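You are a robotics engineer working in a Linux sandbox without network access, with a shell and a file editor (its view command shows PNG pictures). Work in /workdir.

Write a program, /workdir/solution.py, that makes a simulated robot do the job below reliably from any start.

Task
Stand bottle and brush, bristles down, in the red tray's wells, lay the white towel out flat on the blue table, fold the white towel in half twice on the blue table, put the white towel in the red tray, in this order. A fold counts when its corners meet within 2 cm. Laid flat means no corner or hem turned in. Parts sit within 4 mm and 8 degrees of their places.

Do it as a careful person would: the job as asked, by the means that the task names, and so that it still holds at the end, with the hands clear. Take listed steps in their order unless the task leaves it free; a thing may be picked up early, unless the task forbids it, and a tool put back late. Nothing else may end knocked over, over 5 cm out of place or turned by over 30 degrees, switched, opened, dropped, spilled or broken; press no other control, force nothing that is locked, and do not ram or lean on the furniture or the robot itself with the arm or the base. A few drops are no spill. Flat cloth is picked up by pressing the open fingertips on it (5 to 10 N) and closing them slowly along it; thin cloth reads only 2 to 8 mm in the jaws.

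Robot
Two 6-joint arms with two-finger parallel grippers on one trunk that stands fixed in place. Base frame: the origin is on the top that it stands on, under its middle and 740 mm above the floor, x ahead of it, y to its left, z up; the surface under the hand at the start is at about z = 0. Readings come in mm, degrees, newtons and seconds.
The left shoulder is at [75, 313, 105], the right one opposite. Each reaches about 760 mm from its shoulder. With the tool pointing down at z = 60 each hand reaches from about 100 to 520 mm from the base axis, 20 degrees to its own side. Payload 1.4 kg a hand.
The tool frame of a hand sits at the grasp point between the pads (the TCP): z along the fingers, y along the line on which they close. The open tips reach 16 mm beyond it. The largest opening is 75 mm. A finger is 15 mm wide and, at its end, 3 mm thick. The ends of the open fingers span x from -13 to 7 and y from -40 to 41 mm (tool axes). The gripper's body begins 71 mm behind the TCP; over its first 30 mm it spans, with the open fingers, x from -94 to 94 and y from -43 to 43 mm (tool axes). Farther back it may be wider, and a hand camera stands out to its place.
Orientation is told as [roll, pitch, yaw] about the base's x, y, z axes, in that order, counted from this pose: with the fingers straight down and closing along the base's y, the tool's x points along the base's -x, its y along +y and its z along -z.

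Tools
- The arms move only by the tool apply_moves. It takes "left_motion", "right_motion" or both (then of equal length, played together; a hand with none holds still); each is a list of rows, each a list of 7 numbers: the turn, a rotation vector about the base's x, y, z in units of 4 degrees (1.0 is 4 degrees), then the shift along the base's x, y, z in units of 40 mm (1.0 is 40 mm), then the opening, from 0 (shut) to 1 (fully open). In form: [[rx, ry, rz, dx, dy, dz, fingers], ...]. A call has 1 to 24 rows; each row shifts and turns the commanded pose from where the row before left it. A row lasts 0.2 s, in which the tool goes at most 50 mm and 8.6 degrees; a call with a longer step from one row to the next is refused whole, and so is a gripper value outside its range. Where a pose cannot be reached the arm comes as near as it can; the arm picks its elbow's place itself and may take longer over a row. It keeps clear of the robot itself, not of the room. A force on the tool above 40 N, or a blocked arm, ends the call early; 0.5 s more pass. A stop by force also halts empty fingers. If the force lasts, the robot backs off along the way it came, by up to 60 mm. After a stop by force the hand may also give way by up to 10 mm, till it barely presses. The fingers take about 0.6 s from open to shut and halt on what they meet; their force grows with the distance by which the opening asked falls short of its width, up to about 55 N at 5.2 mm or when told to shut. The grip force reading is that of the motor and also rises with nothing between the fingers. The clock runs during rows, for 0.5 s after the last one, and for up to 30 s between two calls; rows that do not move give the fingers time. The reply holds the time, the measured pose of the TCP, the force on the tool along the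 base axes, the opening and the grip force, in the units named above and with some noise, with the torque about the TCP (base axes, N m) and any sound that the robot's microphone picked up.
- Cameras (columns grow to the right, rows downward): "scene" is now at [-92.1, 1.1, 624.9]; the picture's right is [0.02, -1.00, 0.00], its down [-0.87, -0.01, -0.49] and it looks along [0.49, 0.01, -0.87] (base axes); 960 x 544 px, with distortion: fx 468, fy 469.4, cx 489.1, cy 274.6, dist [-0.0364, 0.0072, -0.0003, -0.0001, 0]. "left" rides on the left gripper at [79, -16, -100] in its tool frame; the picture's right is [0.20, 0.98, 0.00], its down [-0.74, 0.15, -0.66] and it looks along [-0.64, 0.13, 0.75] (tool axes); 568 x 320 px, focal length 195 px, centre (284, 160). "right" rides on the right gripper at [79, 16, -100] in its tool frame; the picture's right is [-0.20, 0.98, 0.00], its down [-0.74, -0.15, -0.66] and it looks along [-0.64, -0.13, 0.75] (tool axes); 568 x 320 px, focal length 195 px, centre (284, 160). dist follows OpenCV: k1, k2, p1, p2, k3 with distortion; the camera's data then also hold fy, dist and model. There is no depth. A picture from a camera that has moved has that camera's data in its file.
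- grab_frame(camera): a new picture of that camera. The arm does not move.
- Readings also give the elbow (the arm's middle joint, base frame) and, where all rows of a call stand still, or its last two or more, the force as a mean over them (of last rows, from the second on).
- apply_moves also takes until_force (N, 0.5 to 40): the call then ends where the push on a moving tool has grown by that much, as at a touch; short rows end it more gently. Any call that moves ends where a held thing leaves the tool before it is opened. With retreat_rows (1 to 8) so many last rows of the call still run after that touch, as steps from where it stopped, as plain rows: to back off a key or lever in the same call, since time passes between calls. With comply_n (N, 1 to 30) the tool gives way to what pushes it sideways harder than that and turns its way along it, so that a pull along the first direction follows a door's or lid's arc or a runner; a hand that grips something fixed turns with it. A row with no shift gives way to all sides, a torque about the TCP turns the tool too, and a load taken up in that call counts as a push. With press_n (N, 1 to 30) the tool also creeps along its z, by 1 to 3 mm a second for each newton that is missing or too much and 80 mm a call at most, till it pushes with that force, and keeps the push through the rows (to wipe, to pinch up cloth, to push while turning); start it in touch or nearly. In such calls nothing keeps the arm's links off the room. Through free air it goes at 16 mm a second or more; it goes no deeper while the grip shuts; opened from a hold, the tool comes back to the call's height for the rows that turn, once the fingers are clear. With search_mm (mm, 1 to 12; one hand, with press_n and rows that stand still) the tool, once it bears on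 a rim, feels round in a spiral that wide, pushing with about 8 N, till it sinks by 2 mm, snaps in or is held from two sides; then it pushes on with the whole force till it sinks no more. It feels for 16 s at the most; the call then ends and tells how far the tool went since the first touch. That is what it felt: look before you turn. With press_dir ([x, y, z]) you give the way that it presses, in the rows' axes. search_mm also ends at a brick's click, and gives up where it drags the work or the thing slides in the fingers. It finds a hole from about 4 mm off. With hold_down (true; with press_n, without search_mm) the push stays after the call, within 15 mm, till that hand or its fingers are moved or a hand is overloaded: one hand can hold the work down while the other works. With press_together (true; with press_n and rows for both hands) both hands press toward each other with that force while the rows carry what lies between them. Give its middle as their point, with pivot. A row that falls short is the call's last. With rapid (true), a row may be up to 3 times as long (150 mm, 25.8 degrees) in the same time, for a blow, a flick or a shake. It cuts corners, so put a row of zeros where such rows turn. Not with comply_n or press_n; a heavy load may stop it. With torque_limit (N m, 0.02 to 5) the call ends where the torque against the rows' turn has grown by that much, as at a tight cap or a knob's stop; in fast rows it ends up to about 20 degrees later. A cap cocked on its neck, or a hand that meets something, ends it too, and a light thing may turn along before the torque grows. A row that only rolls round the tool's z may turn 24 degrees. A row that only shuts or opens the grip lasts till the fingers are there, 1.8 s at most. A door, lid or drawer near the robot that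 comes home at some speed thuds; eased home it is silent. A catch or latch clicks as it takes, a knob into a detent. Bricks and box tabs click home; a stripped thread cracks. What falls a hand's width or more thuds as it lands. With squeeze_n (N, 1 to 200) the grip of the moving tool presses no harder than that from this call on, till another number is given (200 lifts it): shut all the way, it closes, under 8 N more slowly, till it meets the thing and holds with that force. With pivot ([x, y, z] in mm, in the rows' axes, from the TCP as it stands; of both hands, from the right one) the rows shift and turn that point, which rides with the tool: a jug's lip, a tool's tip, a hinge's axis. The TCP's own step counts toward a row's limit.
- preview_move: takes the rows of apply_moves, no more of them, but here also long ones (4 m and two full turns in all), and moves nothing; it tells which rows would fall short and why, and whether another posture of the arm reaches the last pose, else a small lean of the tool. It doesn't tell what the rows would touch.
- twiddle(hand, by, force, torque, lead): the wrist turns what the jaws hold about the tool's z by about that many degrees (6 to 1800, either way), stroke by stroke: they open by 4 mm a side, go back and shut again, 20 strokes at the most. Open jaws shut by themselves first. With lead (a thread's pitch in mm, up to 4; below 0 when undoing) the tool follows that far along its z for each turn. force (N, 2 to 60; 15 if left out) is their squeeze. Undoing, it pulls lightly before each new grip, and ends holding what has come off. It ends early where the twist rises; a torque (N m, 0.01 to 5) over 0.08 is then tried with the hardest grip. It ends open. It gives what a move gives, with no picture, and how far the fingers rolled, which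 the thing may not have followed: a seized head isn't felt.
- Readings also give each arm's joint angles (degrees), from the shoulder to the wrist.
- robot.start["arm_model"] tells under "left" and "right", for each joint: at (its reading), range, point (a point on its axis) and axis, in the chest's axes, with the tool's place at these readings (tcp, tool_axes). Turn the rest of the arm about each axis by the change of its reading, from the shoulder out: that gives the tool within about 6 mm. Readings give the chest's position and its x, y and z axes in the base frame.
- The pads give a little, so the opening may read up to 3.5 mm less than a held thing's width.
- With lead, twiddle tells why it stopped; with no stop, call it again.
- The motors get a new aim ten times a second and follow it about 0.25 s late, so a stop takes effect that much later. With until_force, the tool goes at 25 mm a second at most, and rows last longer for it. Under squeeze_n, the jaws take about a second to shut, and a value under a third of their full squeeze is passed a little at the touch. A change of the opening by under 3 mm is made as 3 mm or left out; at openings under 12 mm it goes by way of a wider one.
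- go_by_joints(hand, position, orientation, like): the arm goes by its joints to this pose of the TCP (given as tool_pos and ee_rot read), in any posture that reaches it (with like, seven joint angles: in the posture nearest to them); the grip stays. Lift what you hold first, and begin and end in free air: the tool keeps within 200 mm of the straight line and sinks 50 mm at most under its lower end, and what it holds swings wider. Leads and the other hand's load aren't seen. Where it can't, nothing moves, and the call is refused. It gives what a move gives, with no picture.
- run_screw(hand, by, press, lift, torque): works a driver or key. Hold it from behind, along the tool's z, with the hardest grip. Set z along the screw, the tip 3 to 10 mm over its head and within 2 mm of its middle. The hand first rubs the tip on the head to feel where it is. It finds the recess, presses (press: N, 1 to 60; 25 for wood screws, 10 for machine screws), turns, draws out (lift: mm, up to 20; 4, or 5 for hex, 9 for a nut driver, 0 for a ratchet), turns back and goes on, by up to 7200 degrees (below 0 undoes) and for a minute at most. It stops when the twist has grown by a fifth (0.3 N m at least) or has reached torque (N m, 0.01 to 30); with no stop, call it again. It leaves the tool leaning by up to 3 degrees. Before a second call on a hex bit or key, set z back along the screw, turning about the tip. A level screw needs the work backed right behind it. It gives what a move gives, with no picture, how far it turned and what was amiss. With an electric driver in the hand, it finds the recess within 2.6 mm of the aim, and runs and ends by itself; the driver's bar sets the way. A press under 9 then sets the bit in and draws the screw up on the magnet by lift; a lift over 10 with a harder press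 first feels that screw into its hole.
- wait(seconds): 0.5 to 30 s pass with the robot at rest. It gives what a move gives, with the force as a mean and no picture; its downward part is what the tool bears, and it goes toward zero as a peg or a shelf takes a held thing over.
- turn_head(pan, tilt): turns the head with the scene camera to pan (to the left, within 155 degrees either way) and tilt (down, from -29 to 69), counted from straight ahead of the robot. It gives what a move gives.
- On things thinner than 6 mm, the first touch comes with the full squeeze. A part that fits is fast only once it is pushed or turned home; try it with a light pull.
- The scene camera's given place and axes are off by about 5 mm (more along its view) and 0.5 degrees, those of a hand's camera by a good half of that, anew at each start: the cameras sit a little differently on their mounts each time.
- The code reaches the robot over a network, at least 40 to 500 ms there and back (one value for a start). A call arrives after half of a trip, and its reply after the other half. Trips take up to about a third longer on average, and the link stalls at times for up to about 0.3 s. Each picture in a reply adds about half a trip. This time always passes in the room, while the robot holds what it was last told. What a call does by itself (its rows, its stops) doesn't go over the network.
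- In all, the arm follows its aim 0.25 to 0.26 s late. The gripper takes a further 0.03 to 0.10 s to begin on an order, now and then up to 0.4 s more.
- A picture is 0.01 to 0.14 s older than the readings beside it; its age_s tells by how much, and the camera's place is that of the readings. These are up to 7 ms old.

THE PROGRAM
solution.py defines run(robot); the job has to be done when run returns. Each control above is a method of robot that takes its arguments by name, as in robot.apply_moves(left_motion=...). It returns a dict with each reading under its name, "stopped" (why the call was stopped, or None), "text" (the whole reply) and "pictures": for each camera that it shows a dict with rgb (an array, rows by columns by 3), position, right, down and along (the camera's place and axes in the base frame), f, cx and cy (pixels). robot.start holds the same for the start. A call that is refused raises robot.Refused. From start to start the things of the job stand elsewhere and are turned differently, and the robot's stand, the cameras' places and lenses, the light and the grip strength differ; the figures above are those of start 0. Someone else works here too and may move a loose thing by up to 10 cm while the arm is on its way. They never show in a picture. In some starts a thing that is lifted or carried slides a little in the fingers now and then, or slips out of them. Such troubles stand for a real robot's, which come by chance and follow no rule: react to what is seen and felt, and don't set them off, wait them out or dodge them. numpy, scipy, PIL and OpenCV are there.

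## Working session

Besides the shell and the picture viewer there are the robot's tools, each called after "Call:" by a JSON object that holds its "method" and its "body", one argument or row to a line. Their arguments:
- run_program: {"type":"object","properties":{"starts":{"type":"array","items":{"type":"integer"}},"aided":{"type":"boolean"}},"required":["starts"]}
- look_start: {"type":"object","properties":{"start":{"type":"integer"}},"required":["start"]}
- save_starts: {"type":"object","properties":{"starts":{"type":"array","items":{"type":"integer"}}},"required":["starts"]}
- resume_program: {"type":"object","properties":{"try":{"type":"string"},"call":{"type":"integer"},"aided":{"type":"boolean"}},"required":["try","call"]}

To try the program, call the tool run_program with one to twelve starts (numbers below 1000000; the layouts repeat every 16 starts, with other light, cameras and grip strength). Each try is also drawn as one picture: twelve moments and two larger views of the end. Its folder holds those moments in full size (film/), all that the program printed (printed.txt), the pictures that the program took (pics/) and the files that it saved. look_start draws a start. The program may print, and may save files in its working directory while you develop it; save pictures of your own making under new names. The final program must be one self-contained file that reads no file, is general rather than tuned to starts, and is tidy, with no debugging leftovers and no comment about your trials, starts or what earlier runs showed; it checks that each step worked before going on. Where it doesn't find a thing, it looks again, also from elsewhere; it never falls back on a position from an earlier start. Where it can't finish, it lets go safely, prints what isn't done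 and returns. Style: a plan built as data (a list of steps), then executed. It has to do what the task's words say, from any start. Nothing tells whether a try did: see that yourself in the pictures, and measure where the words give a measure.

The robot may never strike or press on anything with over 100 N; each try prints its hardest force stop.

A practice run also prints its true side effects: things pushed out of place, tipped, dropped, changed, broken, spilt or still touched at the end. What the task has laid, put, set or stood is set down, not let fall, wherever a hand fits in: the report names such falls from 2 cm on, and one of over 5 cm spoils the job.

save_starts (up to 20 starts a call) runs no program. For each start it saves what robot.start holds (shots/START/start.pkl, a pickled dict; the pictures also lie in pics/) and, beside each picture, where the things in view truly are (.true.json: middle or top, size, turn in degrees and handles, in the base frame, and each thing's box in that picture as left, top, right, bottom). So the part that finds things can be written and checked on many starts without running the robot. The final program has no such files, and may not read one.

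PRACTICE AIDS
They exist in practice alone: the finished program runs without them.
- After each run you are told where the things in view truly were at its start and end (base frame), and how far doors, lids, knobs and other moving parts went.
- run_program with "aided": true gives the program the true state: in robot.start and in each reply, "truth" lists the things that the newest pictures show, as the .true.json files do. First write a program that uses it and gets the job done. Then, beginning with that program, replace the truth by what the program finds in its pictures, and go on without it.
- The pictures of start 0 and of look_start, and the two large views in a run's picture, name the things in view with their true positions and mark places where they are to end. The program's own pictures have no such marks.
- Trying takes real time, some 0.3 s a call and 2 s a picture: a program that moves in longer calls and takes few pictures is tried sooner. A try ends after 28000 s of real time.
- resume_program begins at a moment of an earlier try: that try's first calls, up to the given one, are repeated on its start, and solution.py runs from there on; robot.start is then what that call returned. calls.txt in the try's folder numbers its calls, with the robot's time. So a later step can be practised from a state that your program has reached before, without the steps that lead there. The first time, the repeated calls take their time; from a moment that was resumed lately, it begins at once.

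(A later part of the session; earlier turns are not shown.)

```bash
cd /workdir; sed -n '/STEP flatten/,$p' runs/073_start152/notes.txt | cut -c1-250 | head -120
```

```text
 109.3 STEP flatten_towel
 109.3 look 013 scene  [[329, -391, 9], [418, -111, 18], [119, -232, 3], [197, -511, 3]] top 42.0 open 0.66
 119.0 look 014 scene  [[329, -391, 9], [418, -111, 18], [119, -232, 3], [197, -511, 3]] top 42.0 open 0.66
 119.0 still there 0.0
 119.0 look 015 right  [[329, -391, 9], [418, -111, 18], [119, -232, 3], [197, -511, 3]] top 42.0 open 0.66
 119.0 hand sees right [ 437.7 -121.7    0. ] [-6.1  6.9  0. ] -8 0.99
 129.8 pressed R [389.9, -130.4, 21.3] [-9.7, -1.6, 9.0] F[0.8, -0.4, 6.6] o49.9 g0.1 
 136.7 pinched R [390.1, -151.3, 23.7] [-10.0, 0.0, 8.9] F[-1.7, 0.4, 0.5] o2.6 g40.4 
 145.9 look 016 scene  [[463, -350, 9], [579, -395, 66], [238, -182, 19], [221, -387, 3]] top 66.0 open 0.57
 156.5 look 017 left  [[463, -350, 9], [579, -396, 67], [238, -182, 19], [221, -387, 3]] top 67.0 open 0.57
 156.5 hand sees left [ 276.  -159.1    0. ] [-6.9  4.2  0. ] -2 0.98
 167.2 pressed L [277.3, -165.7, 30.6] [-21.6, -11.7, -18.4] F[1.9, -2.6, 6.6] o50.2 g0.1 
 173.6 pinched L [271.5, -186.7, 31.1] [-22.2, -12.2, -18.9] F[-2.7, 5.9, 0.3] o4.5 g54.7 
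 188.1 laid L [452.3, -151.0, 58.0] [26.1, -27.1, -97.3] F[-0.5, -0.6, 1.3] o4.5 g55.4 R [505.8, -513.9, 44.2] [7.4, -3.4, -91.2] F[-7.2, 5.5, -1.3] o2.6 g39.2 
 192.7 CHECK lay the towel out flat
 201.5 look 018 scene  [[224, -511, 3], [519, -544, 3], [551, -130, 3], [293, -111, 3]] top 30.0 open 0.94
 201.5 flat [410.5 420.3] [262.2 302.4] False 0.951
 201.5 STEP flatten_towel
 201.5 look 019 scene  [[224, -511, 3], [519, -544, 3], [551, -130, 3], [293, -111, 3]] top 30.0 open 0.94
 216.3 look 020 scene  [[224, -511, 3], [519, -544, 3], [551, -130, 3], [293, -111, 3]] top 30.0 open 0.94
 216.3 still there 0.0
 223.3 slide L [324.3, -146.6, 26.4] [14.8, -8.6, -120.4] F[1.6, -4.3, 4.7] o16.3 g0.0 R [260.0, -493.1, 20.3] [-0.3, -0.6, -44.6] F[0.2, -0.6, 6.5] o16.3 g0.0 
 226.1 slid L [239.6, -162.6, 27.2] [18.6, -9.0, -120.8] F[2.3, -4.1, 5.9] o16.0 g0.0 R [232.9, -518.1, 20.7] [1.0, -0.8, -44.8] F[3.2, 0.1, 8.0] o15.4 g0.1 
 226.1 ways [-101.8   -7.     0. ] [-35. -30.   0.]
 230.9 CHECK lay the towel out flat
 240.8 look 021 scene  [[197, -535, 3], [495, -547, 3], [493, -126, 3], [197, -134, 3]] top 7.0 open 1.0
 240.8 flat [403.8 424.8] [302.  303.7] False 1.011
 240.8 STEP flatten_towel
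 240.8 look 022 scene  [[197, -535, 3], [495, -547, 3], [493, -126, 3], [197, -134, 3]] top 7.0 open 1.0
 252.7 look 023 scene  [[197, -535, 3], [495, -547, 3], [493, -126, 3], [197, -134, 3]] top 7.0 open 1.0
 252.7 still there 0.0
 252.7 look 024 left  [[197, -535, 3], [495, -547, 3], [493, -126, 3], [197, -134, 3]] top 7.0 open 1.0
 252.7 hand sees left [ 202.  -140.1    0. ] [-4.9  2.2  0. ] -2 0.99
 261.6 pressed L [199.2, -149.0, 27.3] [12.6, -10.1, -92.3] F[0.4, -3.7, 6.8] o42.2 g0.0 
 267.8 pinched L [215.8, -147.1, 32.4] [12.9, -9.7, -92.3] F[-1.0, 3.5, -0.7] o1.0 g45.3 
 275.1 look 025 right  [[197, -535, 3], [495, -546, 3], [493, -125, 3], [218, -135, 19]] top 19.0 open 1.0
 275.1 hand sees right [ 203.  -543.8    0. ] [-4.   0.4  0. ] -6 0.89
 283.3 pressed R [203.8, -524.2, 24.0] [9.3, 0.3, -95.7] F[-1.1, -0.5, 7.3] o42.6 g0.1 
 289.6 pinched R [221.4, -520.8, 31.5] [9.4, 1.4, -95.7] F[-1.2, 1.2, -1.9] o3.5 g32.6 
 294.2 trouble L [335.0, -146.6, 312.9] [37.8, -45.3, -106.6] F[-1.0, 0.5, -1.6] o0.6 g45.2 R [338.8, -536.9, 325.9] [28.5, -23.0, -96.2] F[-0.3, 1.8, -1.9] o2.9 g55.3 
 317.1 CHECK lay the towel out flat
 325.6 look 026 scene  [[364, -553, 3], [343, -522, 3], [395, -104, 3], [438, -320, 4]] top 58.0 open 0.41
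 325.6 flat [423.6 429.1] [ 39.9 139.1] False 0.396
 325.6 STEP flatten_towel
 325.6 look 027 scene  [[364, -553, 3], [343, -522, 3], [395, -104, 3], [438, -320, 4]] top 58.0 open 0.41
 336.3 look 028 scene  [[364, -553, 3], [343, -522, 3], [395, -104, 3], [438, -320, 4]] top 58.0 open 0.41
 336.3 still there 0.0
 336.3 look 029 right  [[364, -553, 3], [343, -522, 3], [395, -104, 3], [438, -320, 4]] top 58.0 open 0.41
 336.3 hand sees right [ 403. -110.    0.] [-4.2 10.9  0. ] -10 0.97
 344.9 pressed R [373.1, -136.2, 25.4] [-10.0, -2.1, 35.9] F[0.6, 1.3, 7.7] o49.9 g0.1 
 351.4 pinched R [385.3, -151.7, 25.7] [-9.8, -1.6, 35.8] F[-3.5, -1.7, -0.3] o3.2 g13.4 
 358.9 look 030 scene  [[303, -430, 3], [316, -397, 3], [692, -283, -25], [552, -376, 4]] top 56.0 open 0.36
 373.7 CUT L [475.2, -270.0, 100.3] [0.5, -86.7, -76.5] F[1.6, 1.4, 3.1] o49.9 g0.1 stopped in row 3 (left hand): the force on the tool passed i
 375.4 look 031 left  [[303, -429, 3], [316, -396, 3], [693, -284, -24], [552, -377, 4]] top 56.0 open 0.37
 375.4 hand sees left [ 457. -258.    0.] [0. 0. 0.] 0 0.0
 388.4 look 032 scene  [[303, -429, 3], [316, -396, 3], [693, -284, -25], [552, -377, 4]] top 56.0 open 0.36
 403.7 CUT L [470.9, -271.1, 99.8] [-35.6, -86.2, -42.0] F[2.3, -0.5, 3.5] o49.9 g0.1 stopped in row 3 (left hand): the arm was blocked (hand on s
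 405.5 look 033 left  [[303, -429, 3], [316, -396, 3], [693, -284, -25], [552, -377, 4]] top 56.0 open 0.37
 405.5 hand sees left [ 453.5 -259.9    0. ] [0. 0. 0.] 0 0.0
 418.5 look 034 scene  [[303, -429, 3], [316, -396, 3], [693, -283, -25], [552, -377, 4]] top 55.0 open 0.36
 433.1 CUT L [459.0, -270.1, 89.4] [-28.2, -81.1, -48.7] F[1.4, -1.4, 2.4] o49.9 g0.0 stopped in row 2 (left hand): the force on the tool passed i
 434.6 look 035 left  [[303, -429, 3], [316, -396, 3], [692, -283, -26], [552, -377, 4]] top 55.0 open 0.36
 434.6 hand sees left [ 448. -261.    0.] [0. 0. 0.] -10 1.0
 439.0 CUT L [441.8, -282.3, 88.2] [49.2, -74.6, -124.9] F[-0.3, -0.5, 1.0] o49.9 g0.0 stopped in row 3 (left hand): the arm was blocked (hand on s
 444.4 CUT L [447.1, -270.0, 142.0] [133.8, -55.7, 154.8] F[-3.5, 5.6, 3.9] o49.9 g0.1 stopped in row 5 (left hand): the arm was blocked (hand on s
 450.4 CUT L [448.8, -289.8, 174.1] [140.8, -45.5, 148.7] F[1.4, -2.9, 0.7] o49.9 g0.1 stopped in row 22 (left hand): the arm was blocked (forearm 
 465.4 look 036 scene  [[303, -429, 3], [316, -396, 3], [692, -283, -27], [552, -377, 4]] top 54.0 open 0.37
 480.3 CUT L [463.8, -267.7, 90.3] [-30.7, -81.5, -46.2] F[2.1, -0.6, 1.9] o49.9 g0.1 stopped in row 2 (left hand): the arm was blocked (hand on s
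 481.8 look 037 left  [[303, -429, 3], [316, -396, 3], [692, -282, -28], [552, -377, 4]] top 53.0 open 0.37
 481.8 hand sees left [ 452.3 -258.9    0. ] [0. 0. 0.] 0 0.0
 495.0 look 038 scene  [[303, -429, 3], [316, -396, 3], [691, -282, -28], [552, -377, 4]] top 52.0 open 0.37
 509.9 CUT L [462.8, -266.1, 88.5] [-41.2, -79.7, -35.5] F[1.2, -0.2, 1.6] o49.9 g0.0 stopped in row 2 (left hand): the force on the tool passed i
 511.4 look 039 left  [[303, -429, 3], [316, -396, 3], [691, -282, -29], [552, -377, 4]] top 52.0 open 0.37
 511.4 hand sees left [ 454.8 -257.1    0. ] [0. 0. 0.] -4 1.0
 514.5 CUT L [457.9, -285.6, 83.0] [20.2, -76.3, -95.2] F[-0.1, 0.2, 0.7] o49.9 g0.0 stopped in row 4 (left hand): the arm was blocked (hand on s
 519.2 CUT L [463.7, -269.5, 125.0] [126.2, -74.5, 160.6] F[0.2, -0.1, 2.1] o49.9 g0.1 stopped in row 3 (left hand): the force on the tool passed i
 522.6 CUT L [454.1, -263.8, 144.3] [142.0, -60.1, 146.1] F[0.4, -2.1, -0.3] o49.9 g0.0 stopped in row 3 (left hand): the force on the tool changed 
 527.9 trouble L [454.9, -264.3, 177.0] [140.6, -61.8, 147.3] F[1.1, -1.7, -2.1] o49.9 g0.0 R [663.6, -277.0, 67.4] [22.0, -31.5, -35.1] F[0.7, -0.2, 1.1] o2.9 g11.8 
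 534.6 CHECK lay the towel out flat
 543.9 look 040 scene  [[303, -429, 3], [316, -396, 3], [589, -256, -111], [556, -378, 3]] top 48.0 open 0.37
 543.9 flat [106.4 154.9] [322.9 299.5] False 0.32
 543.9 STEP flatten_towel
 543.9 look 041 scene  [[303, -429, 3], [316, -396, 3], [589, -256, -111], [556, -378, 3]] top 48.0 open 0.37
 552.4 look 042 scene  [[303, -429, 3], [316, -396, 3], [589, -256, -111], [556, -378, 3]] top 48.0 open 0.37
 552.4 still there 0.0
 552.4 look 043 right  [[303, -429, 3], [316, -396, 3], [589, -256, -111], [556, -378, 3]] top 48.0 open 0.37
 552.4 hand sees right [ 603.2 -201.2    0. ] [-3.7  7.8  0. ] -10 0.96
 564.3 pressed R [555.1, -216.8, 22.6] [-11.9, -22.7, 12.8] F[2.7, 1.8, 8.2] o49.9 g0.1 
 571.3 pinched R [566.3, -234.9, 23.9] [-12.0, -23.9, 12.6] F[-4.6, -0.9, 1.4] o4.2 g53.1 
 578.3 look 044 scene  [[358, -331, 3], [393, -328, 3], [655, -461, -84], [560, -565, 4]] top 61.0 open 0.31
 582.1 look 045 scene  [[358, -331, 3], [393, -328, 3], [658, -460, -83], [560, -565, 4]] top 61.0 open 0.31
 586.0 look 046 scene  [[358, -331, 3], [394, -328, 3], [658, -460, -83], [560, -565, 4]] top 62.0 open 0.31
 589.9 look 047 scene  [[358, -331, 3], [394, -328, 3], [658, -460, -83], [560, -566, 4]] top 62.0 open 0.31
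 593.8 look 048 scene  [[359, -331, 3], [394, -328, 3], [658, -461, -83], [560, -566, 4]] top 62.0 open 0.3
 597.6 trouble L [47.0, 652.4, 542.0] [20.9, -88.8, 71.2] F[0.6, 0.3, 2.2] o49.9 g0.1 R [608.2, -506.6, 56.2] [6.7, -34.6, -30.0] F[-0.2, 1.5, -0.8] o4.2 g52.8 
 603.9 CHECK lay the towel out flat
 609.2 look 049 scene  [[829, -435, -737], [628, -510, -737], [559, -378, -737], [658, -201, -707]] top -682.0 open 0.42
 609.2 look 050 scene  [[829, -435, -737], [628, -510, -737], [559, -378, -737], [658, -201, -707]] top -682.0 open 0.42
 609.2 look 051 scene  [[829, -435, -737], [628, -510, -737], [559, -378, -737], [658, -201, -707]] top -682.0 open 0.42
 609.2 look 052 scene  [[829, -435, -737], [628, -510, -737], [559, -378, -737], [658, -201, -707]] top -682.0 open 0.42
 609.2 STEP flatten_towel
 609.2 look 053 scene  [[829, -435, -737], [628, -510, -737], [559, -378, -737], [658, -201, -707]] top -682.0 open 0.42
 609.2 look 054 scene  [[829, -435, -737], [628, -510, -737], [559, -378, -737], [658, -201, -707]] top -682.0 open 0.42
 609.2 look 055 scene  [[829, -435, -737], [628, -510, -737], [559, -378, -737], [658, -201, -707]] top -682.0 open 0.42
 609.2 look 056 scene  [[829, -435, -737], [628, -510, -737], [559, -378, -737], [658, -201, -707]] top -682.0 open 0.42
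 609.2 trouble L [47.0, 652.3, 543.1] [22.7, -89.1, 69.5] F[0.5, 0.2, 0.6] o49.9 g0.1 R [28.8, -762.5, 194.2] [0.5, -25.6, -94.9] F[1.0, 6.7, -4.4] o50.2 g0.1 
 609.2 CHECK lay the towel out flat
 609.2 look 057 scene  [[829, -435, -737], [628, -510, -737], [559, -378, -737], [658, -201, -707]] top -682.0 open 0.42
 609.2 look 058 scene  [[829, -435, -737], [628, -510, -737], [559, -378, -737], [658, -201, -707]] top -682.0 open 0.42
 609.2 look 059 scene  [[829, -435, -737], [628, -510, -737], [559, -378, -737], [658, -201, -707]] top -682.0 open 0.42
 609.2 look 060 scene  [[829, -435, -737], [628, -510, -737], [559, -378, -737], [658, -201, -707]] top -682.0 open 0.42
 609.2 STEP flatten_towel
 609.2 look 061 scene  [[829, -435, -737], [628, -510, -737], [559, -378, -737], [658, -201, -707]] top -682.0 open 0.42
 609.2 look 062 scene  [[829, -435, -737], [628, -510, -737], [559, -378, -737], [658, -201, -707]] top -682.0 open 0.42
 609.2 look 063 scene  [[829, -435, -737], [628, -510, -737], [559, -378, -737], [658, -201, -707]] top -682.0 open 0.42
 609.2 look 064 scene  [[829, -435, -737], [628, -510, -737], [559, -378, -737], [658, -201, -707]] top -682.0 open 0.42
 609.2 trouble L [47.0, 652.3, 543.1] [22.7, -89.1, 69.5] F[0.5, 0.2, 0.6] o49.9 g0.1 R [28.8, -762.5, 194.2] [0.5, -25.6, -94.9] F[1.0, 6.7, -4.4] o50.2 g0.1 
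 609.2 CHECK lay the towel out flat
 609.2 look 065 scene  [[829, -435, -737], [628, -510, -737], [559, -378, -737], [658, -201, -707]] top -682.0 open 0.42
 609.2 look 066 scene  [[829, -435, -737], [628, -510, -737], [559, -378, -737], [658, -201, -707]] top -682.0 open 0.42
```

```bash
cd /workdir; sed -n '/STEP fold_across/,/STEP stow/p' runs/049_start82/notes.txt | cut -c1-200; python3 - <<'P'
import cv2,numpy as np,re
rows=[]
for s in (82,34,57):
    ls=open(f'runs/049_start{s}/notes.txt').read().split('STEP fold_across')[1].split('STEP')[0].split('\n')
    lk=[l.split()[2:4] for l in ls if ' look ' in l]
    r=[f'{a}_{b}' for a,b in lk if b=='right']; sc=[f'{a}_{b}' for a,b in lk if b=='scene']
    row=[cv2.imread(f'runs/049_start{s}/{n}.png') for n in (r[1],r[-1])]
    for n in (sc[-2],sc[-1]):
        im=cv2.imread(f'runs/049_start{s}/{n}.png')[215:375,660:860]; row.append(cv2.resize(im,(400,320),interpolation=cv2.INTER_CUBIC))
    rows.append(np.hstack(row))
cv2.imwrite('/tmp/a.png',np.vstack(rows))
P
```

```text
 305.7 STEP fold_across
 305.7 look 043 scene  [[330, -442, 17], [330, -442, 3], [343, -22, 5], [337, -28, 16]] top 20.0 open 0.53
 313.9 look 044 right  [[330, -442, 17], [330, -442, 3], [343, -22, 5], [337, -28, 16]] top 20.0 open 0.53
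 313.9 hand sees right [ 205.4 -441.     0. ] [0.3 4.  0. ] -4 0.87
 319.9 look 045 right  [[330, -442, 17], [330, -442, 3], [343, -22, 5], [337, -28, 16]] top 20.0 open 0.53
 319.9 dry 12.5 [-1.5  1.4 -0.8]
 325.8 look 046 right  [[330, -442, 17], [330, -442, 3], [343, -22, 5], [337, -28, 16]] top 20.0 open 0.53
 325.8 hand sees right [215.9 -20.3   0. ] [-10.  18.   0.] 2 0.97
 329.1 look 047 scene  [[330, -442, 17], [330, -442, 3], [343, -22, 5], [337, -28, 16]] top 20.0 open 0.53
 329.1 still there 0.0
 329.1 look 048 right  [[330, -442, 17], [330, -442, 3], [343, -22, 5], [337, -28, 16]] top 20.0 open 0.53
 329.1 hand sees right [266.2 -10.5   0. ] [ 7.  -0.8  0. ] 2 0.99
 335.8 pressed R [265.7, -12.8, 23.5] [-9.3, 0.2, 0.9] F[1.4, 2.1, 6.6] o42.4 g0.0 
 341.3 pinched R [262.7, -33.9, 30.6] [-10.1, 1.1, 0.8] F[-0.4, -0.5, -1.1] o6.4 g40.2 
 341.3 held [ -0.8 -25.1  14.8]
 341.3 look 049 scene  [[332, -433, 17], [333, -433, 3], [329, -15, 9], [320, -18, 23]] top 35.0 open 0.51
 349.5 short R [259.6, -415.2, 71.2] [36.5, -1.7, -8.9] F[-1.1, 2.1, -0.1] o3.6 g52.1 
 349.5 look 050 scene  [[332, -433, 17], [333, -433, 3], [324, -411, 49], [317, -425, 47]] top 72.0 open 0.27
 349.5 look 051 right  [[332, -433, 17], [333, -433, 3], [324, -411, 49], [317, -425, 47]] top 72.0 open 0.27
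 352.9 look 052 right  [[334, -436, 14], [332, -436, 3], [320, -434, 22], [315, -445, 15]] top 47.0 open 0.27
 352.9 beyond 8.5
 352.9 over R [255.6, -439.2, 38.4] [38.2, 4.4, -9.1] F[-0.2, 2.7, 0.5] o3.6 g52.7 
 352.9 tips [ 259.2 -429.8   25.6] [ 258.4 -429.6   26. ]
 352.9 look 053 right  [[334, -436, 14], [332, -436, 3], [320, -434, 22], [315, -445, 15]] top 47.0 open 0.27
 352.9 look 054 scene  [[334, -436, 14], [332, -436, 3], [320, -434, 22], [315, -445, 15]] top 47.0 open 0.27
 362.8 look 055 scene  [[334, -436, 14], [332, -436, 3], [322, -435, 20], [318, -446, 13]] top 34.0 open 0.27
 362.8 size [216.  205.3] [160.9 144.1]
 362.8 STEP stow_towel
```

View /tmp/a.png

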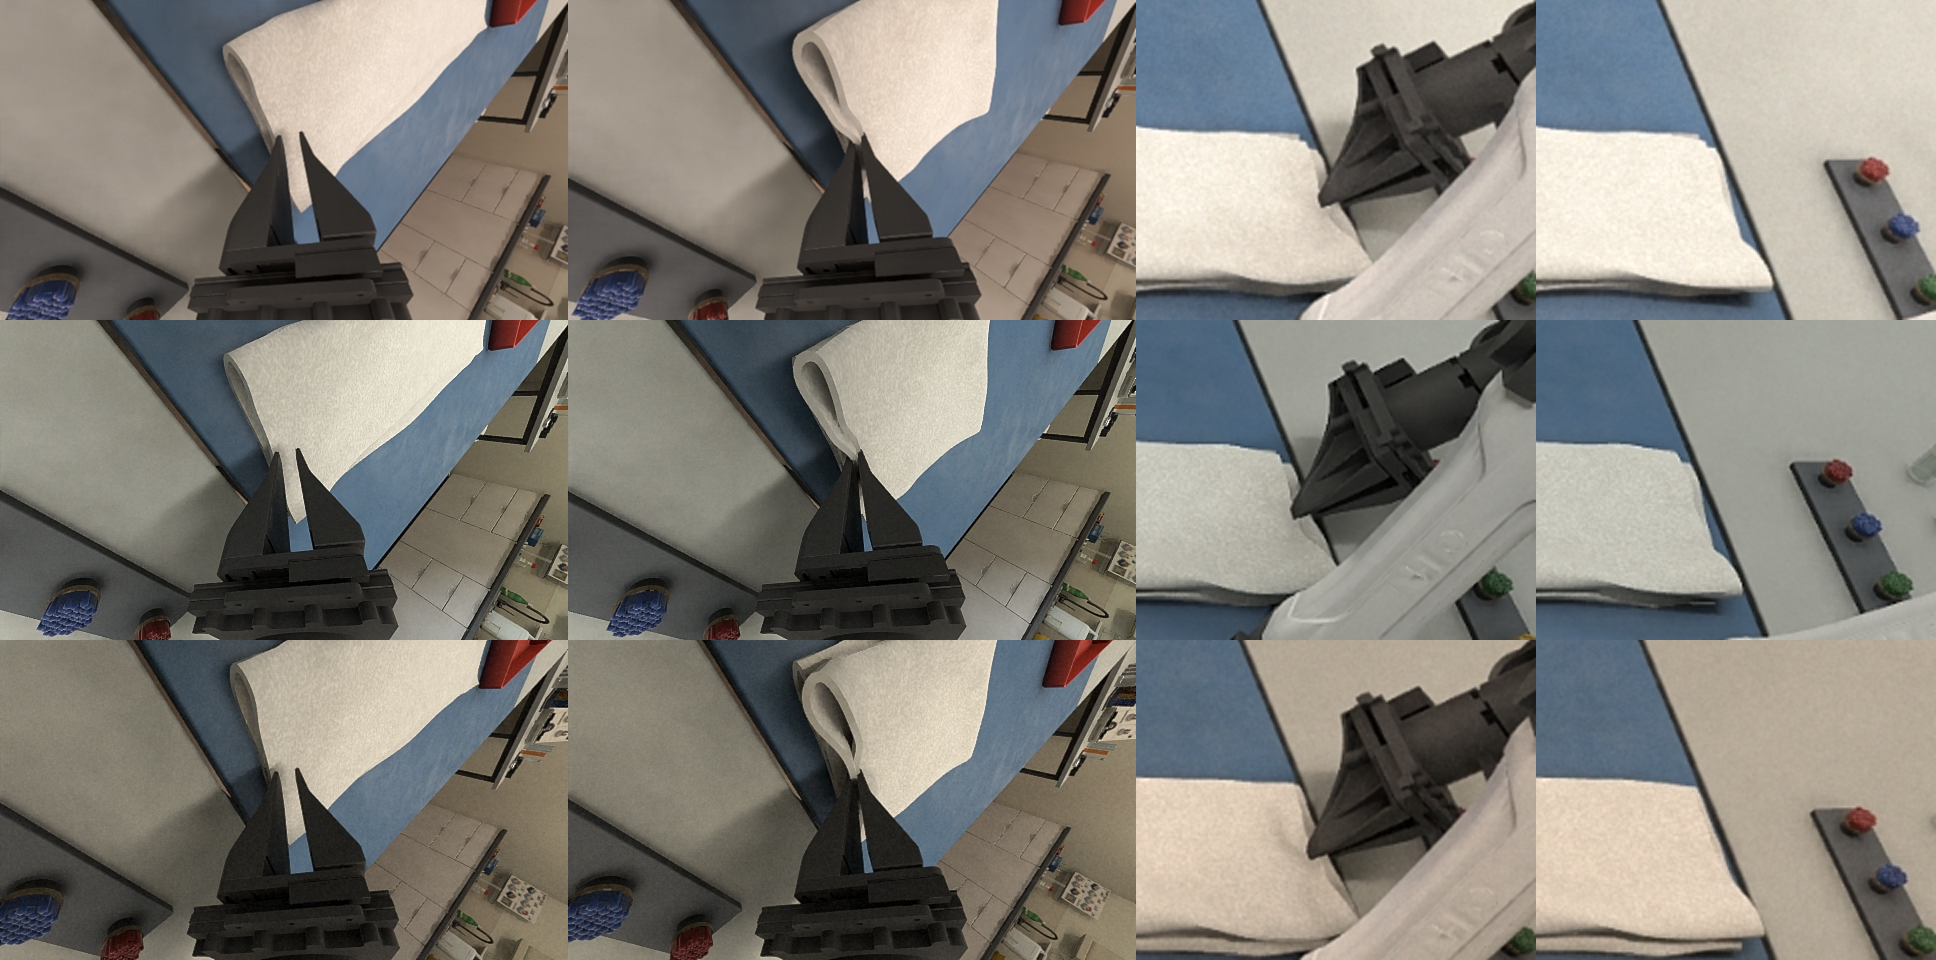

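```bash
cd /workdir; cat > dev/f2data.py <<'P'
import sys,re,glob,ast,itertools,numpy as np
np.set_printoptions(suppress=True,precision=1,linewidth=200)
def cs(l):
    m=re.search(r'(\[\[.*\]\]) top (\S+)',l)
    return np.array(ast.literal_eval(m.group(1)),float) if m else None
def steps(d):
    S=[]
    for l in open(d+'/notes.txt'):
        if 'STEP' in l: S.append([l.split('STEP')[1].strip(),[]])
        elif S: S[-1][1].append(l)
    return S
def sp(c): return max(np.hypot(*(p-q)[:2]) for p,q in itertools.combinations(c,2))
def cases(runs):
  for run in runs:
    for d in sorted(glob.glob(f'/workdir/runs/{run}_start*'),key=lambda d:int(d.split('start')[1])):
        S=steps(d); f2=[ls for n,ls in S if n=='fold_across']
        if len(f2)!=1 or not any(' over ' in l for l in f2[0]): continue
        L=[cs(l) for l in f2[0] if ' scene' in l and cs(l) is not None]
        if not L: continue
        a,b=L[0],L[-1]; o=[1,0,3,2] if a[1][2]<a[0][2] else [0,1,2,3]
        st=[ls for n,ls in S if n=='stow_towel']; E=None
        if len(st)==1 and run!='073':
            E=[cs(l) for l in st[0] if ' scene' in l and cs(l) is not None][-1][o]
        yield run,d,a[o],b[o],E,f2[0],o
if __name__=='__main__':
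    rng=np.random.default_rng(0); R=[]; shifts=[]
    C=list(cases(sys.argv[1:]))
    shifts=[(E-E[0]-(b-b[0]))[:,:2] for *_,a,b,E,ls,o in C if E is not None]
    for run,d,a,b,E,ls,o in C:
        r=(b-b[0])[:,:2]; R.append(r)
        print(run,d.split('start')[1].rjust(3),'before R',(a[1]-a[0])[:2],'L',(a[2]-a[3])[:2],'after R',r[1],'L',r[2]-r[3],'gain',(r[2]-r[3])[1]+(a[2]-a[3])[1],'z',b[:,2],'S',round(sp(r)),'own',round(np.hypot(*(r[2]-r[3]))))
    top=np.array([0,0,1,1])[:,None]
    for sig in (0,2,3,4,5):
        best=[]
        for ox in (-3,-2,0):
          for oy in (-4,-2,0):
            f=[]
            for r in R:
                c=r-top*((r[2]+r[3]-r[0]-r[1])/2-[ox,oy])
                for _ in range(60):
                    q=c+top*rng.normal(0,sig,2); f.append((sp(q)>20,sp(q+shifts[rng.integers(len(shifts))])>20))
            f=np.array(f); best.append((f.any(1).mean().round(3),f.mean(0).round(3).tolist(),ox,oy))
        print(sig,min(best))
P
python3 dev/f2data.py 048 049 051 071 073
```

```text
048 111 before R [-4.  0.] L [  1. -16.] after R [-1. -1.] L [4. 2.] gain -14.0 z [ 3. 10. 15. 21.] S 17 own 4
048 112 before R [ 1. -3.] L [ 0. -6.] after R [ 3. -5.] L [-2. -9.] gain -15.0 z [ 3.  9. 14. 21.] S 14 own 9
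048 114 before R [5. 3.] L [-3. -4.] after R [8. 2.] L [ -1. -10.] gain -14.0 z [ 3. 12. 15. 21.] S 15 own 10
048 115 before R [-5. -1.] L [-4. -5.] after R [-5. -2.] L [-10.  -7.] gain -12.0 z [ 3.  9. 15. 24.] S 12 own 12
048 116 before R [ 0. -3.] L [ 1. -9.] after R [ 0. -3.] L [ -3. -11.] gain -20.0 z [ 3.  8. 13. 21.] S 11 own 11
048 117 before R [ 2. -8.] L [  1. -11.] after R [ 3. -8.] L [  0. -10.] gain -21.0 z [ 4. 10. 14. 25.] S 10 own 10
048 118 before R [ 0. -4.] L [ 5. -7.] after R [ 3. -6.] L [ 7. -8.] gain -15.0 z [ 3.  9. 14. 21.] S 13 own 11
048 119 before R [-2. -8.] L [ -2. -12.] after R [-3. -8.] L [ 0. -7.] gain -19.0 z [ 3.  8. 14. 25.] S 13 own 7
048 123 before R [-10.  -5.] L [ 11. -14.] after R [-11.  -6.] L [11. -3.] gain -17.0 z [ 3.  8. 15. 34.] S 17 own 11
049  34 before R [2. 0.] L [-7. -7.] after R [ 4. -1.] L [ -7. -12.] gain -19.0 z [ 3. 13. 14. 20.] S 17 own 14
049  55 before R [-1. -3.] L [ 5. -6.] after R [ 0. -3.] L [  3. -11.] gain -17.0 z [ 3.  8. 12. 23.] S 13 own 11
049  57 before R [ 2. -3.] L [ 2. -9.] after R [ 5. -4.] L [  6. -10.] gain -19.0 z [ 3.  8. 14. 22.] S 12 own 12
049  63 before R [-6. -7.] L [  1. -11.] after R [-4. -8.] L [ 8. -3.] gain -14.0 z [ 3.  8. 14. 21.] S 14 own 9
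049  82 before R [0. 0.] L [-6. -6.] after R [2. 0.] L [ -4. -11.] gain -17.0 z [ 3. 14. 13. 20.] S 19 own 12
049  86 before R [-4. -6.] L [  2. -11.] after R [-2. -5.] L [ 4. -5.] gain -16.0 z [ 3.  8. 13. 20.] S 11 own 6
049  96 before R [-2. -6.] L [  4. -10.] after R [-1. -7.] L [ 4. -9.] gain -19.0 z [ 3.  8. 12. 21.] S 13 own 10
049 113 before R [ 0. -5.] L [-2. -8.] after R [-1. -4.] L [-3. -8.] gain -16.0 z [ 3.  7. 14. 24.] S 18 own 9
049 118 before R [ 1. -3.] L [  3. -10.] after R [ 4. -4.] L [ 8. -6.] gain -16.0 z [ 3.  9. 14. 23.] S 11 own 10
049 121 before R [-2. -2.] L [-3. -7.] after R [ 0. -2.] L [-3. -8.] gain -15.0 z [ 3.  9. 12. 20.] S 15 own 9
049 123 before R [ 2. -4.] L [ 2. -9.] after R [ 4. -4.] L [  5. -14.] gain -23.0 z [ 3.  9. 13. 24.] S 16 own 15
049 126 before R [-1. -4.] L [ -3. -13.] after R [ 0. -4.] L [ -1. -10.] gain -23.0 z [ 3.  8. 13. 24.] S 10 own 10
051 201 before R [ 1. -3.] L [ 0. -7.] after R [ 3. -3.] L [ 5. -6.] gain -13.0 z [ 3.  9. 14. 23.] S 16 own 8
051 202 before R [ 1. -3.] L [ 2. -8.] after R [ 1. -3.] L [ 0. -9.] gain -17.0 z [ 3. 15.  7. 23.] S 25 own 9
051 203 before R [-3.  7.] L [ 1. -8.] after R [-1.  6.] L [-3. -2.] gain -10.0 z [ 3.  9. 10. 17.] S 16 own 4
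051 207 before R [-2. -4.] L [  2. -12.] after R [-1. -5.] L [10.  0.] gain -12.0 z [ 3.  9. 14. 23.] S 11 own 10
071 140 before R [-6. -3.] L [  0. -14.] after R [-4. -4.] L [ 4. -5.] gain -19.0 z [ 3.  8. 14. 23.] S 8 own 6
071 141 before R [-3. -3.] L [  9. -15.] after R [-1. -3.] L [ 7. -3.] gain -18.0 z [ 3.  8. 10. 20.] S 14 own 8
071 142 before R [-1. -6.] L [  0. -11.] after R [-1. -6.] L [ 5. -5.] gain -16.0 z [ 3.  8. 15. 22.] S 13 own 7
071 143 before R [-10.  -5.] L [ -1. -14.] after R [-9. -6.] L [ 4. -1.] gain -15.0 z [ 3. 10. 14. 20.] S 11 own 4
071 144 before R [-3. -4.] L [  0. -13.] after R [-1. -5.] L [ 1. -5.] gain -18.0 z [ 3.  8. 14. 21.] S 7 own 5
071 145 before R [-5.  0.] L [-10. -10.] after R [-4. -2.] L [-10.  -9.] gain -19.0 z [ 3.  9. 12. 25.] S 19 own 13
071 146 before R [ 2. -4.] L [-1. -5.] after R [ 5. -5.] L [-1. -9.] gain -14.0 z [ 3.  9. 13. 20.] S 12 own 9
071 147 before R [-3. -1.] L [ -4. -11.] after R [-1. -2.] L [-6. -9.] gain -20.0 z [ 3.  9.  8. 20.] S 18 own 11
071 148 before R [-5. -1.] L [ -6. -10.] after R [-4. -1.] L [-4. -7.] gain -17.0 z [ 6. 11. 13. 21.] S 14 own 8
071 149 before R [3. 0.] L [-8. -7.] after R [ 5. -1.] L [-3. -8.] gain -15.0 z [ 3. 12. 14. 23.] S 14 own 9
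071 150 before R [-4. -5.] L [  2. -16.] after R [-2. -6.] L [ 2. -4.] gain -20.0 z [ 3.  8. 14. 22.] S 8 own 4
071 151 before R [1. 0.] L [-2. -1.] after R [1. 0.] L [ -5. -18.] gain -19.0 z [ 3.  8. 11. 23.] S 19 own 19
073 153 before R [ 0. -4.] L [ -1. -11.] after R [ 2. -5.] L [ 1. -8.] gain -19.0 z [ 3.  8. 14. 21.] S 11 own 8
073 154 before R [-2. -1.] L [ 0. -9.] after R [ 0. -3.] L [-11. -11.] gain -20.0 z [ 3.  8.  6. 17.] S 20 own 16
073 155 before R [ 3. -5.] L [  4. -10.] after R [ 5. -5.] L [  9. -19.] gain -29.0 z [ 3.  9.  7. 22.] S 22 own 21
073 156 before R [3. 2.] L [  2. -13.] after R [3. 1.] L [ 3. -7.] gain -20.0 z [ 3.  8. 12. 24.] S 8 own 8
073 157 before R [ 0. -7.] L [  7. -11.] after R [ 2. -7.] L [11. -9.] gain -20.0 z [ 3. 10. 13. 21.] S 19 own 14
073 158 before R [-5. -1.] L [-10.  -7.] after R [-4. -2.] L [-14. -19.] gain -26.0 z [ 3.  9. 10. 19.] S 26 own 24
073 159 before R [-2. -6.] L [ 2. -8.] after R [-1. -7.] L [ 6. -5.] gain -13.0 z [ 3.  9. 15. 22.] S 19 own 8
073 160 before R [-2. -5.] L [ 3. -9.] after R [-2. -4.] L [ 5. -8.] gain -17.0 z [ 3.  8. 14. 22.] S 10 own 9
073 161 before R [-9. -6.] L [ -8. -10.] after R [-8. -6.] L [-9. -7.] gain -17.0 z [ 3.  9. 13. 22.] S 21 own 11
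073 162 before R [0. 1.] L [-7. -7.] after R [2. 0.] L [-5. -7.] gain -14.0 z [ 3. 15. 14. 20.] S 14 own 9
073 163 before R [-2. -3.] L [ -9. -10.] after R [-1. -4.] L [-12.  -7.] gain -17.0 z [ 3.  9. 12. 19.] S 16 own 14
0 (np.float64(0.102), [0.042, 0.09], -2, -4)
2 (np.float64(0.107), [0.043, 0.096], -3, -4)
3 (np.float64(0.122), [0.049, 0.109], -3, -4)
4 (np.float64(0.159), [0.07, 0.131], -3, -4)
5 (np.float64(0.209), [0.088, 0.179], -3, -2)
```

```bash
cd /workdir; for d in src_036 src_043 src_047 src_048; do echo == $d; sed -n '/^def stow_towel/,/^def towel_in/p' $d/i_cloth.py | grep -n -E "poses|top|stations"; done; python3 dev/sum.py 047 f2 | sed 's/.*F2/F2/' | cut -c1-130;  python3 dev/sum.py 044 f2 | sed 's/.*F2/F2/' | cut -c1-130; python3 dev/sum.py 043 f2 | sed 's/.*F2/F2/' | cut -c1-130; cat dev/off.py; ls dev
```

```text
== src_036
== src_043
13:    def poses(*stations):
15:                for y, z, tilt in stations if y > min(cell.from_tray(crease)[1], 10)]
18:    carry(rig, {"left": [lifted] + poses((-250, 80, 35), (-210, 105, 35), (-130, 105, 35))}, 14)
19:    carry(rig, {"left": poses((-35, 95, 35), (15, 72, 15), (42, 46, 0))}, 14)
22:    carry(rig, {"left": poses((42 + more, 46, -0.6 * more))}, 10)
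== src_047
13:    def poses(*stations):
15:                for y, z, tilt in stations if y > min(cell.from_tray(crease)[1], 10)]
18:    top = (135, 120)[VAR[0] % 2]; NOTE('top', top)
19:    carry(rig, {"left": [lifted] + poses((-250, top - 50, 35), (-180, top - 10, 30), (-80, top, 30))}, 14)
20:    carry(rig, {"left": poses((-20, 0.8 * top, 30), (20, 0.3 * top + 35, 15), (42, 46, 0))}, 14)
23:    carry(rig, {"left": poses((42 + more, 46, -0.6 * more))}, 10)
== src_048
13:    def poses(*stations):
15:                for y, z, tilt in stations if y > min(cell.from_tray(crease)[1], 10)]
18:    carry(rig, {"left": [lifted] + poses((-250, 85, 35), (-180, 125, 30), (-80, 135, 30))}, 14)
19:    carry(rig, {"left": poses((-20, 108, 30), (20, 75, 15), (42, 46, 0))}, 14)
22:    carry(rig, {"left": poses((42 + more, 46, -0.6 * more))}, 10)
F2 o4.2 c0(6,-3) c2(-10,-19) c3(-6,-30) S31| stand the bottle in its well: the bottle was stopped on its way; check failed: stand 
F2 o4.0 c0(0,-5) c2(-16,-5) c3(-19,-18) S26| ST o c0(0,-5) c2(-16,-5) c3(-19,-18) S26 c1 338,-420,3| t135 ST o8.0 c0(-1,-4) c2(-2,
F2 o4.1 c0(-3,-1) c2(-3,-3) c3(-19,-16) S25| t135 ST o8.9 c0(-4,-1) c2(8,-2) c3(-11,-12) S21 c1 330,27,7| 
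F2 o4.1 c0(4,-4) c2(4,-4) c3(9,-16) S18| t135 ST o8.8 c0(1,-7) c2(12,-4) c3(15,-11) S19 c1 328,-13,7| 
F2 o4.3 c0(1,0) c2(-4,6) c3(-8,-7) S14| t135 ST o9.0 c0(0,-1) c2(3,9) c3(0,-2) S11 c1 323,-17,7| check failed: lay the towel out f
F2 o4.2 c0(-6,-2) c2(-25,-9) c3(-32,-34) S47| t135 ST o7.8 c0(-3,2) c2(-13,-8) c3(-9,-23) S26 c1 339,80,7| 
F2 o6.2 c0(0,1) c2(-12,-19) c3(-4,-29) S30| check failed: lay the towel out flat; check failed: fold the towel in half again; lay 
F2 o6.2 c0(-6,-2) c2(-27,-10) c3(-15,-17) S29| check failed: lay the towel out flat; check failed: fold the towel in half again; l
F2 o4.2 c0(2,-7) c2(-3,-8) c3(-5,-21) S22| t120 ST o7.8 c0(0,-9) c2(3,-14) c3(2,-20) S20 c1 317,135,7| check failed: lay the towel
111 stand the brush in its well: the brush does not go into its well; check failed: stand the brush in its well; stand the brush i
F2 o4.7 c0(4,-5) c2(-2,0) c3(-1,-12) S12| t120 ST o8.6 c0(4,-6) c2(4,-3) c3(9,-11) S14 c1 334,-8,7| 
F2 o4.5 c0(-9,-4) c2(-4,-15) c3(0,-15) S16| t135 ST o8.0 c0(-11,-7) c2(3,-14) c3(1,-11) S16 c1 333,184,7| check failed: lay the to
F2 o6.7 c0(0,-4) c2(-14,-1) c3(-9,-23) S25| t175 ST o6.4 c0(-4,-7) c2(-11,-3) c3(-6,-24) S25 c1 341,79,7| 
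F2 o7.0 c0(0,-3) c2(-9,-4) c3(-10,-12) S16| t135 ST o9.0 c0(0,-3) c2(4,-1) c3(1,-7) S7 c1 334,79,7| check failed: lay the towel ou
F2 o4.4 c0(13,0) c2(3,5) c3(7,-5) S13| t175 ST o8.4 c0(8,-6) c2(3,14) c3(0,0) S21 c1 336,68,7| stand the bottle in its well: the b
F2 o5.9 c0(5,-7) c2(2,3) c3(6,-1) S10| t175 ST o8.2 c0(3,-9) c2(7,11) c3(10,12) S22 c1 326,75,7| check failed: lay the towel out f
F2 o4.2 c0(12,-1) c2(4,3) c3(6,-7) S12| t135 ST o8.4 c0(12,-2) c2(10,6) c3(9,-4) S12 c1 310,13,7| 
 86 stand the bottle in its well: the bottle was stopped on its way; check failed: stand the bottle in its well; stand the bottle 
F2 o6.0 c0(0,-7) c2(-9,7) c3(-1,-2) S17| t175 ST o8.4 c0(-2,-11) c2(-2,1) c3(3,-5) S12 c1 318,-33,7| 
F2 o4.0 c0(-2,-5) c2(-3,14) c3(1,6) S19| t175 ST o8.7 c0(-4,-13) c2(-4,6) c3(0,4) S19 c1 331,-26,7| 
F2 o4.2 c0(0,-2) c2(-12,-17) c3(-8,-20) S22| t135 ST o8.4 c0(-3,-2) c2(-5,-12) c3(-3,-17) S17 c1 333,69,7| check failed: lay the t
F2 o4.1 c0(9,-6) c2(-9,6) c3(5,-6) S22| t175 ST o8.4 c0(6,-9) c2(5,10) c3(9,-2) S19 c1 316,20,7| 
 94 check failed: lay the towel out flat; fold the towel in half: a hand was stopped while it carried the towel; check failed: fol
F2 o3.4 c0(-2,-4) c2(-31,-5) c3(-24,0) S31| t175 ST o6.6 c0(-3,-12) c2(-23,-6) c3(-21,-1) S24 c1 348,176,7| 
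F2 o4.2 c0(-7,1) c2(-8,-3) c3(-6,-8) S10| ST o7.7 c0(-6,-1) c2(2,-4) c3(-1,-4) S9 c1 337,70,7| 
F2 o4.0 c0(4,0) c2(-1,-15) c3(9,-2) S16| ST o8.8 c0(6,1) c2(4,0) c3(18,16) S24 c1 319,65,13| check failed: lay the towel out flat
F2 o4.1 c0(-4,5) c2(-6,2) c3(-18,-7) S19| ST o8.8 c0(-6,5) c2(5,22) c3(-18,4) S29 c1 328,53,8| 
F2 o4.3 c0(-10,-3) c2(-3,-9) c3(-7,-14) S16| ST o9.0 c0(-8,-7) c2(10,-3) c3(1,-7) S18 c1 331,86,7| 
F2 o5.9 c0(-3,6) c2(4,7) c3(-7,-3) S15| ST o8.4 c0(-3,2) c2(11,11) c3(-5,2) S18 c1 322,10,7| check failed: lay the towel out flat
F2 o c0(-6,4) c2(-8,11) c3(-23,-3) S23| check failed: fold the towel in half again; fold the towel in half again: the towel does n
F2 o4.2 c0(2,-2) c2(-2,12) c3(-2,-8) S20| ST o7.8 c0(3,1) c2(3,16) c3(5,1) S16 c1 334,-19,7| check failed: lay the towel out flat
F2 o3.9 c0(-6,-4) c2(2,-1) c3(-7,-14) S16| ST o6.9 c0(-6,-4) c2(8,8) c3(-4,-7) S19 c1 344,65,7| 
F2 o4.2 c0(0,5) c2(6,-1) c3(0,8) S11| ST o8.7 c0(3,6) c2(10,1) c3(6,9) S11 c1 337,22,12| check failed: lay the towel out flat
F2 o6.2 c0(-7,-3) c2(-9,-2) c3(-14,-12) S18| ST o8.5 c0(-3,-5) c2(2,-3) c3(-3,-9) S9 c1 340,83,7| 
F2 o4.2 c0(1,0) c2(-6,7) c3(-6,-9) S16| ST o8.8 c0(1,-2) c2(1,9) c3(2,-4) S13 c1 332,130,7| check failed: lay the towel out flat
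F2 o3.9 c0(-9,0) c2(-20,0) c3(-20,-3) S20| ST o8.6 c0(-11,-7) c2(-16,-2) c3(-24,-10) S26 c1 354,189,7| 
import sys,pickle,json,glob,os
NOTE=print
for f in sorted(os.path.basename(x)[:-3] for x in glob.glob('/workdir/src/[a-y]_*.py')):
    if os.path.exists(f'/workdir/src/{f}.py'): exec(open(f'/workdir/src/{f}.py').read())
np.set_printoptions(suppress=True, precision=1, linewidth=200)
def logged(run):
    d=glob.glob(f'/workdir/runs/{run:03d}_*')[0] if isinstance(run,int) else run
    out={}
    for tag,c,p,n,t in pickle.load(open(d+'/log.pkl','rb')):
        p=dict(p); p['rgb']=cv2.imread(f'{d}/{tag}_{c}.png')[:,:,::-1].copy(); out[f'{tag}_{c}']=(p,n,t)
    return out
def shot(s):
    d=pickle.load(open(f'/workdir/shots/{s}/start.pkl','rb'))
    return d,json.load(open(f'/workdir/shots/{s}/pics/000_scene.true.json'))['things']
def save(ims,cols,path='/tmp/a.png'):
    ims=[np.clip(i if i.ndim==3 else np.dstack([i]*3),0,255).astype(np.uint8) for i in ims]
    H=max(i.shape[0] for i in ims); W=max(i.shape[1] for i in ims)
    S=np.zeros((H*((len(ims)+cols-1)//cols),W*cols,3),np.uint8)
    for k,i in enumerate(ims): S[k//cols*H:k//cols*H+i.shape[0],k%cols*W:k%cols*W+i.shape[1]]=i
    cv2.imwrite(path,S[:,:,::-1])
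def overlay(view,items,box=None,k=2):
    im=cv2.resize(view.rgb,None,fx=k,fy=k,interpolation=cv2.INTER_CUBIC).copy()
    for shape,p,R in items:
        for q in (view.project(shape.edges(view,p,R)[0])+.5)*k-.5:
            if abs(q).max()<1e4: im[int(np.clip(round(q[1]),0,im.shape[0]-1)),int(np.clip(round(q[0]),0,im.shape[1]-1))]=(255,255,0)
    return im if box is None else im[box[1]*k:box[3]*k,box[0]*k:box[2]*k]
def tru(t,n):
    x=[q for q in t if n in q['name']]
    return x[-1] if x else None
def hand(n,h='left'):
    return np.array(n[h+'_tool_pos'],float),Rotation.from_euler('xyz',n[h+'_ee_rot'],degrees=True).as_matrix()@FINGERS_DOWN
callat.py
chk.py
dbg.py
dbg2.py
e1.py
e10.py
e11.py
e12.py
e13.py
e14.py
e15.py
e2.py
e3.py
e4.py
e5.py
e6.py
e7.py
e8.py
e9.py
f1.py
f1hand.py
f1reg.py
f1reg2.py
f2.py
f2data.py
f2hand.py
f2opt.py
f2pic.py
f2r.sh
f2reg.py
fallen.py
fallen2.py
fallen3.py
final.sh
fv.py
fvpic.py
grips.py
kin.py
lastscenes.py
lay.py
laypic.py
lib0.py
low.py
low2.py
low3.py
lying.py
mk.sh
mk2.sh
off.py
ov1.py
ov2.py
p1.py
p10.py
p11.py
p12.py
p13.py
p14.py
p2.py
p3.py
p4.py
p5.py
p6.py
p7.py
p8.py
p9.py
pr.py
pr2.py
pr3.py
pr4.py
pres.py
pv.py
pv2.py
rep.sh
sag.py
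seq.py
sheet.py
st.py
stow.py
sttrace.py
sum.py
tray.py
trayfit.py
traymv.py
x.py
zoom.py
```

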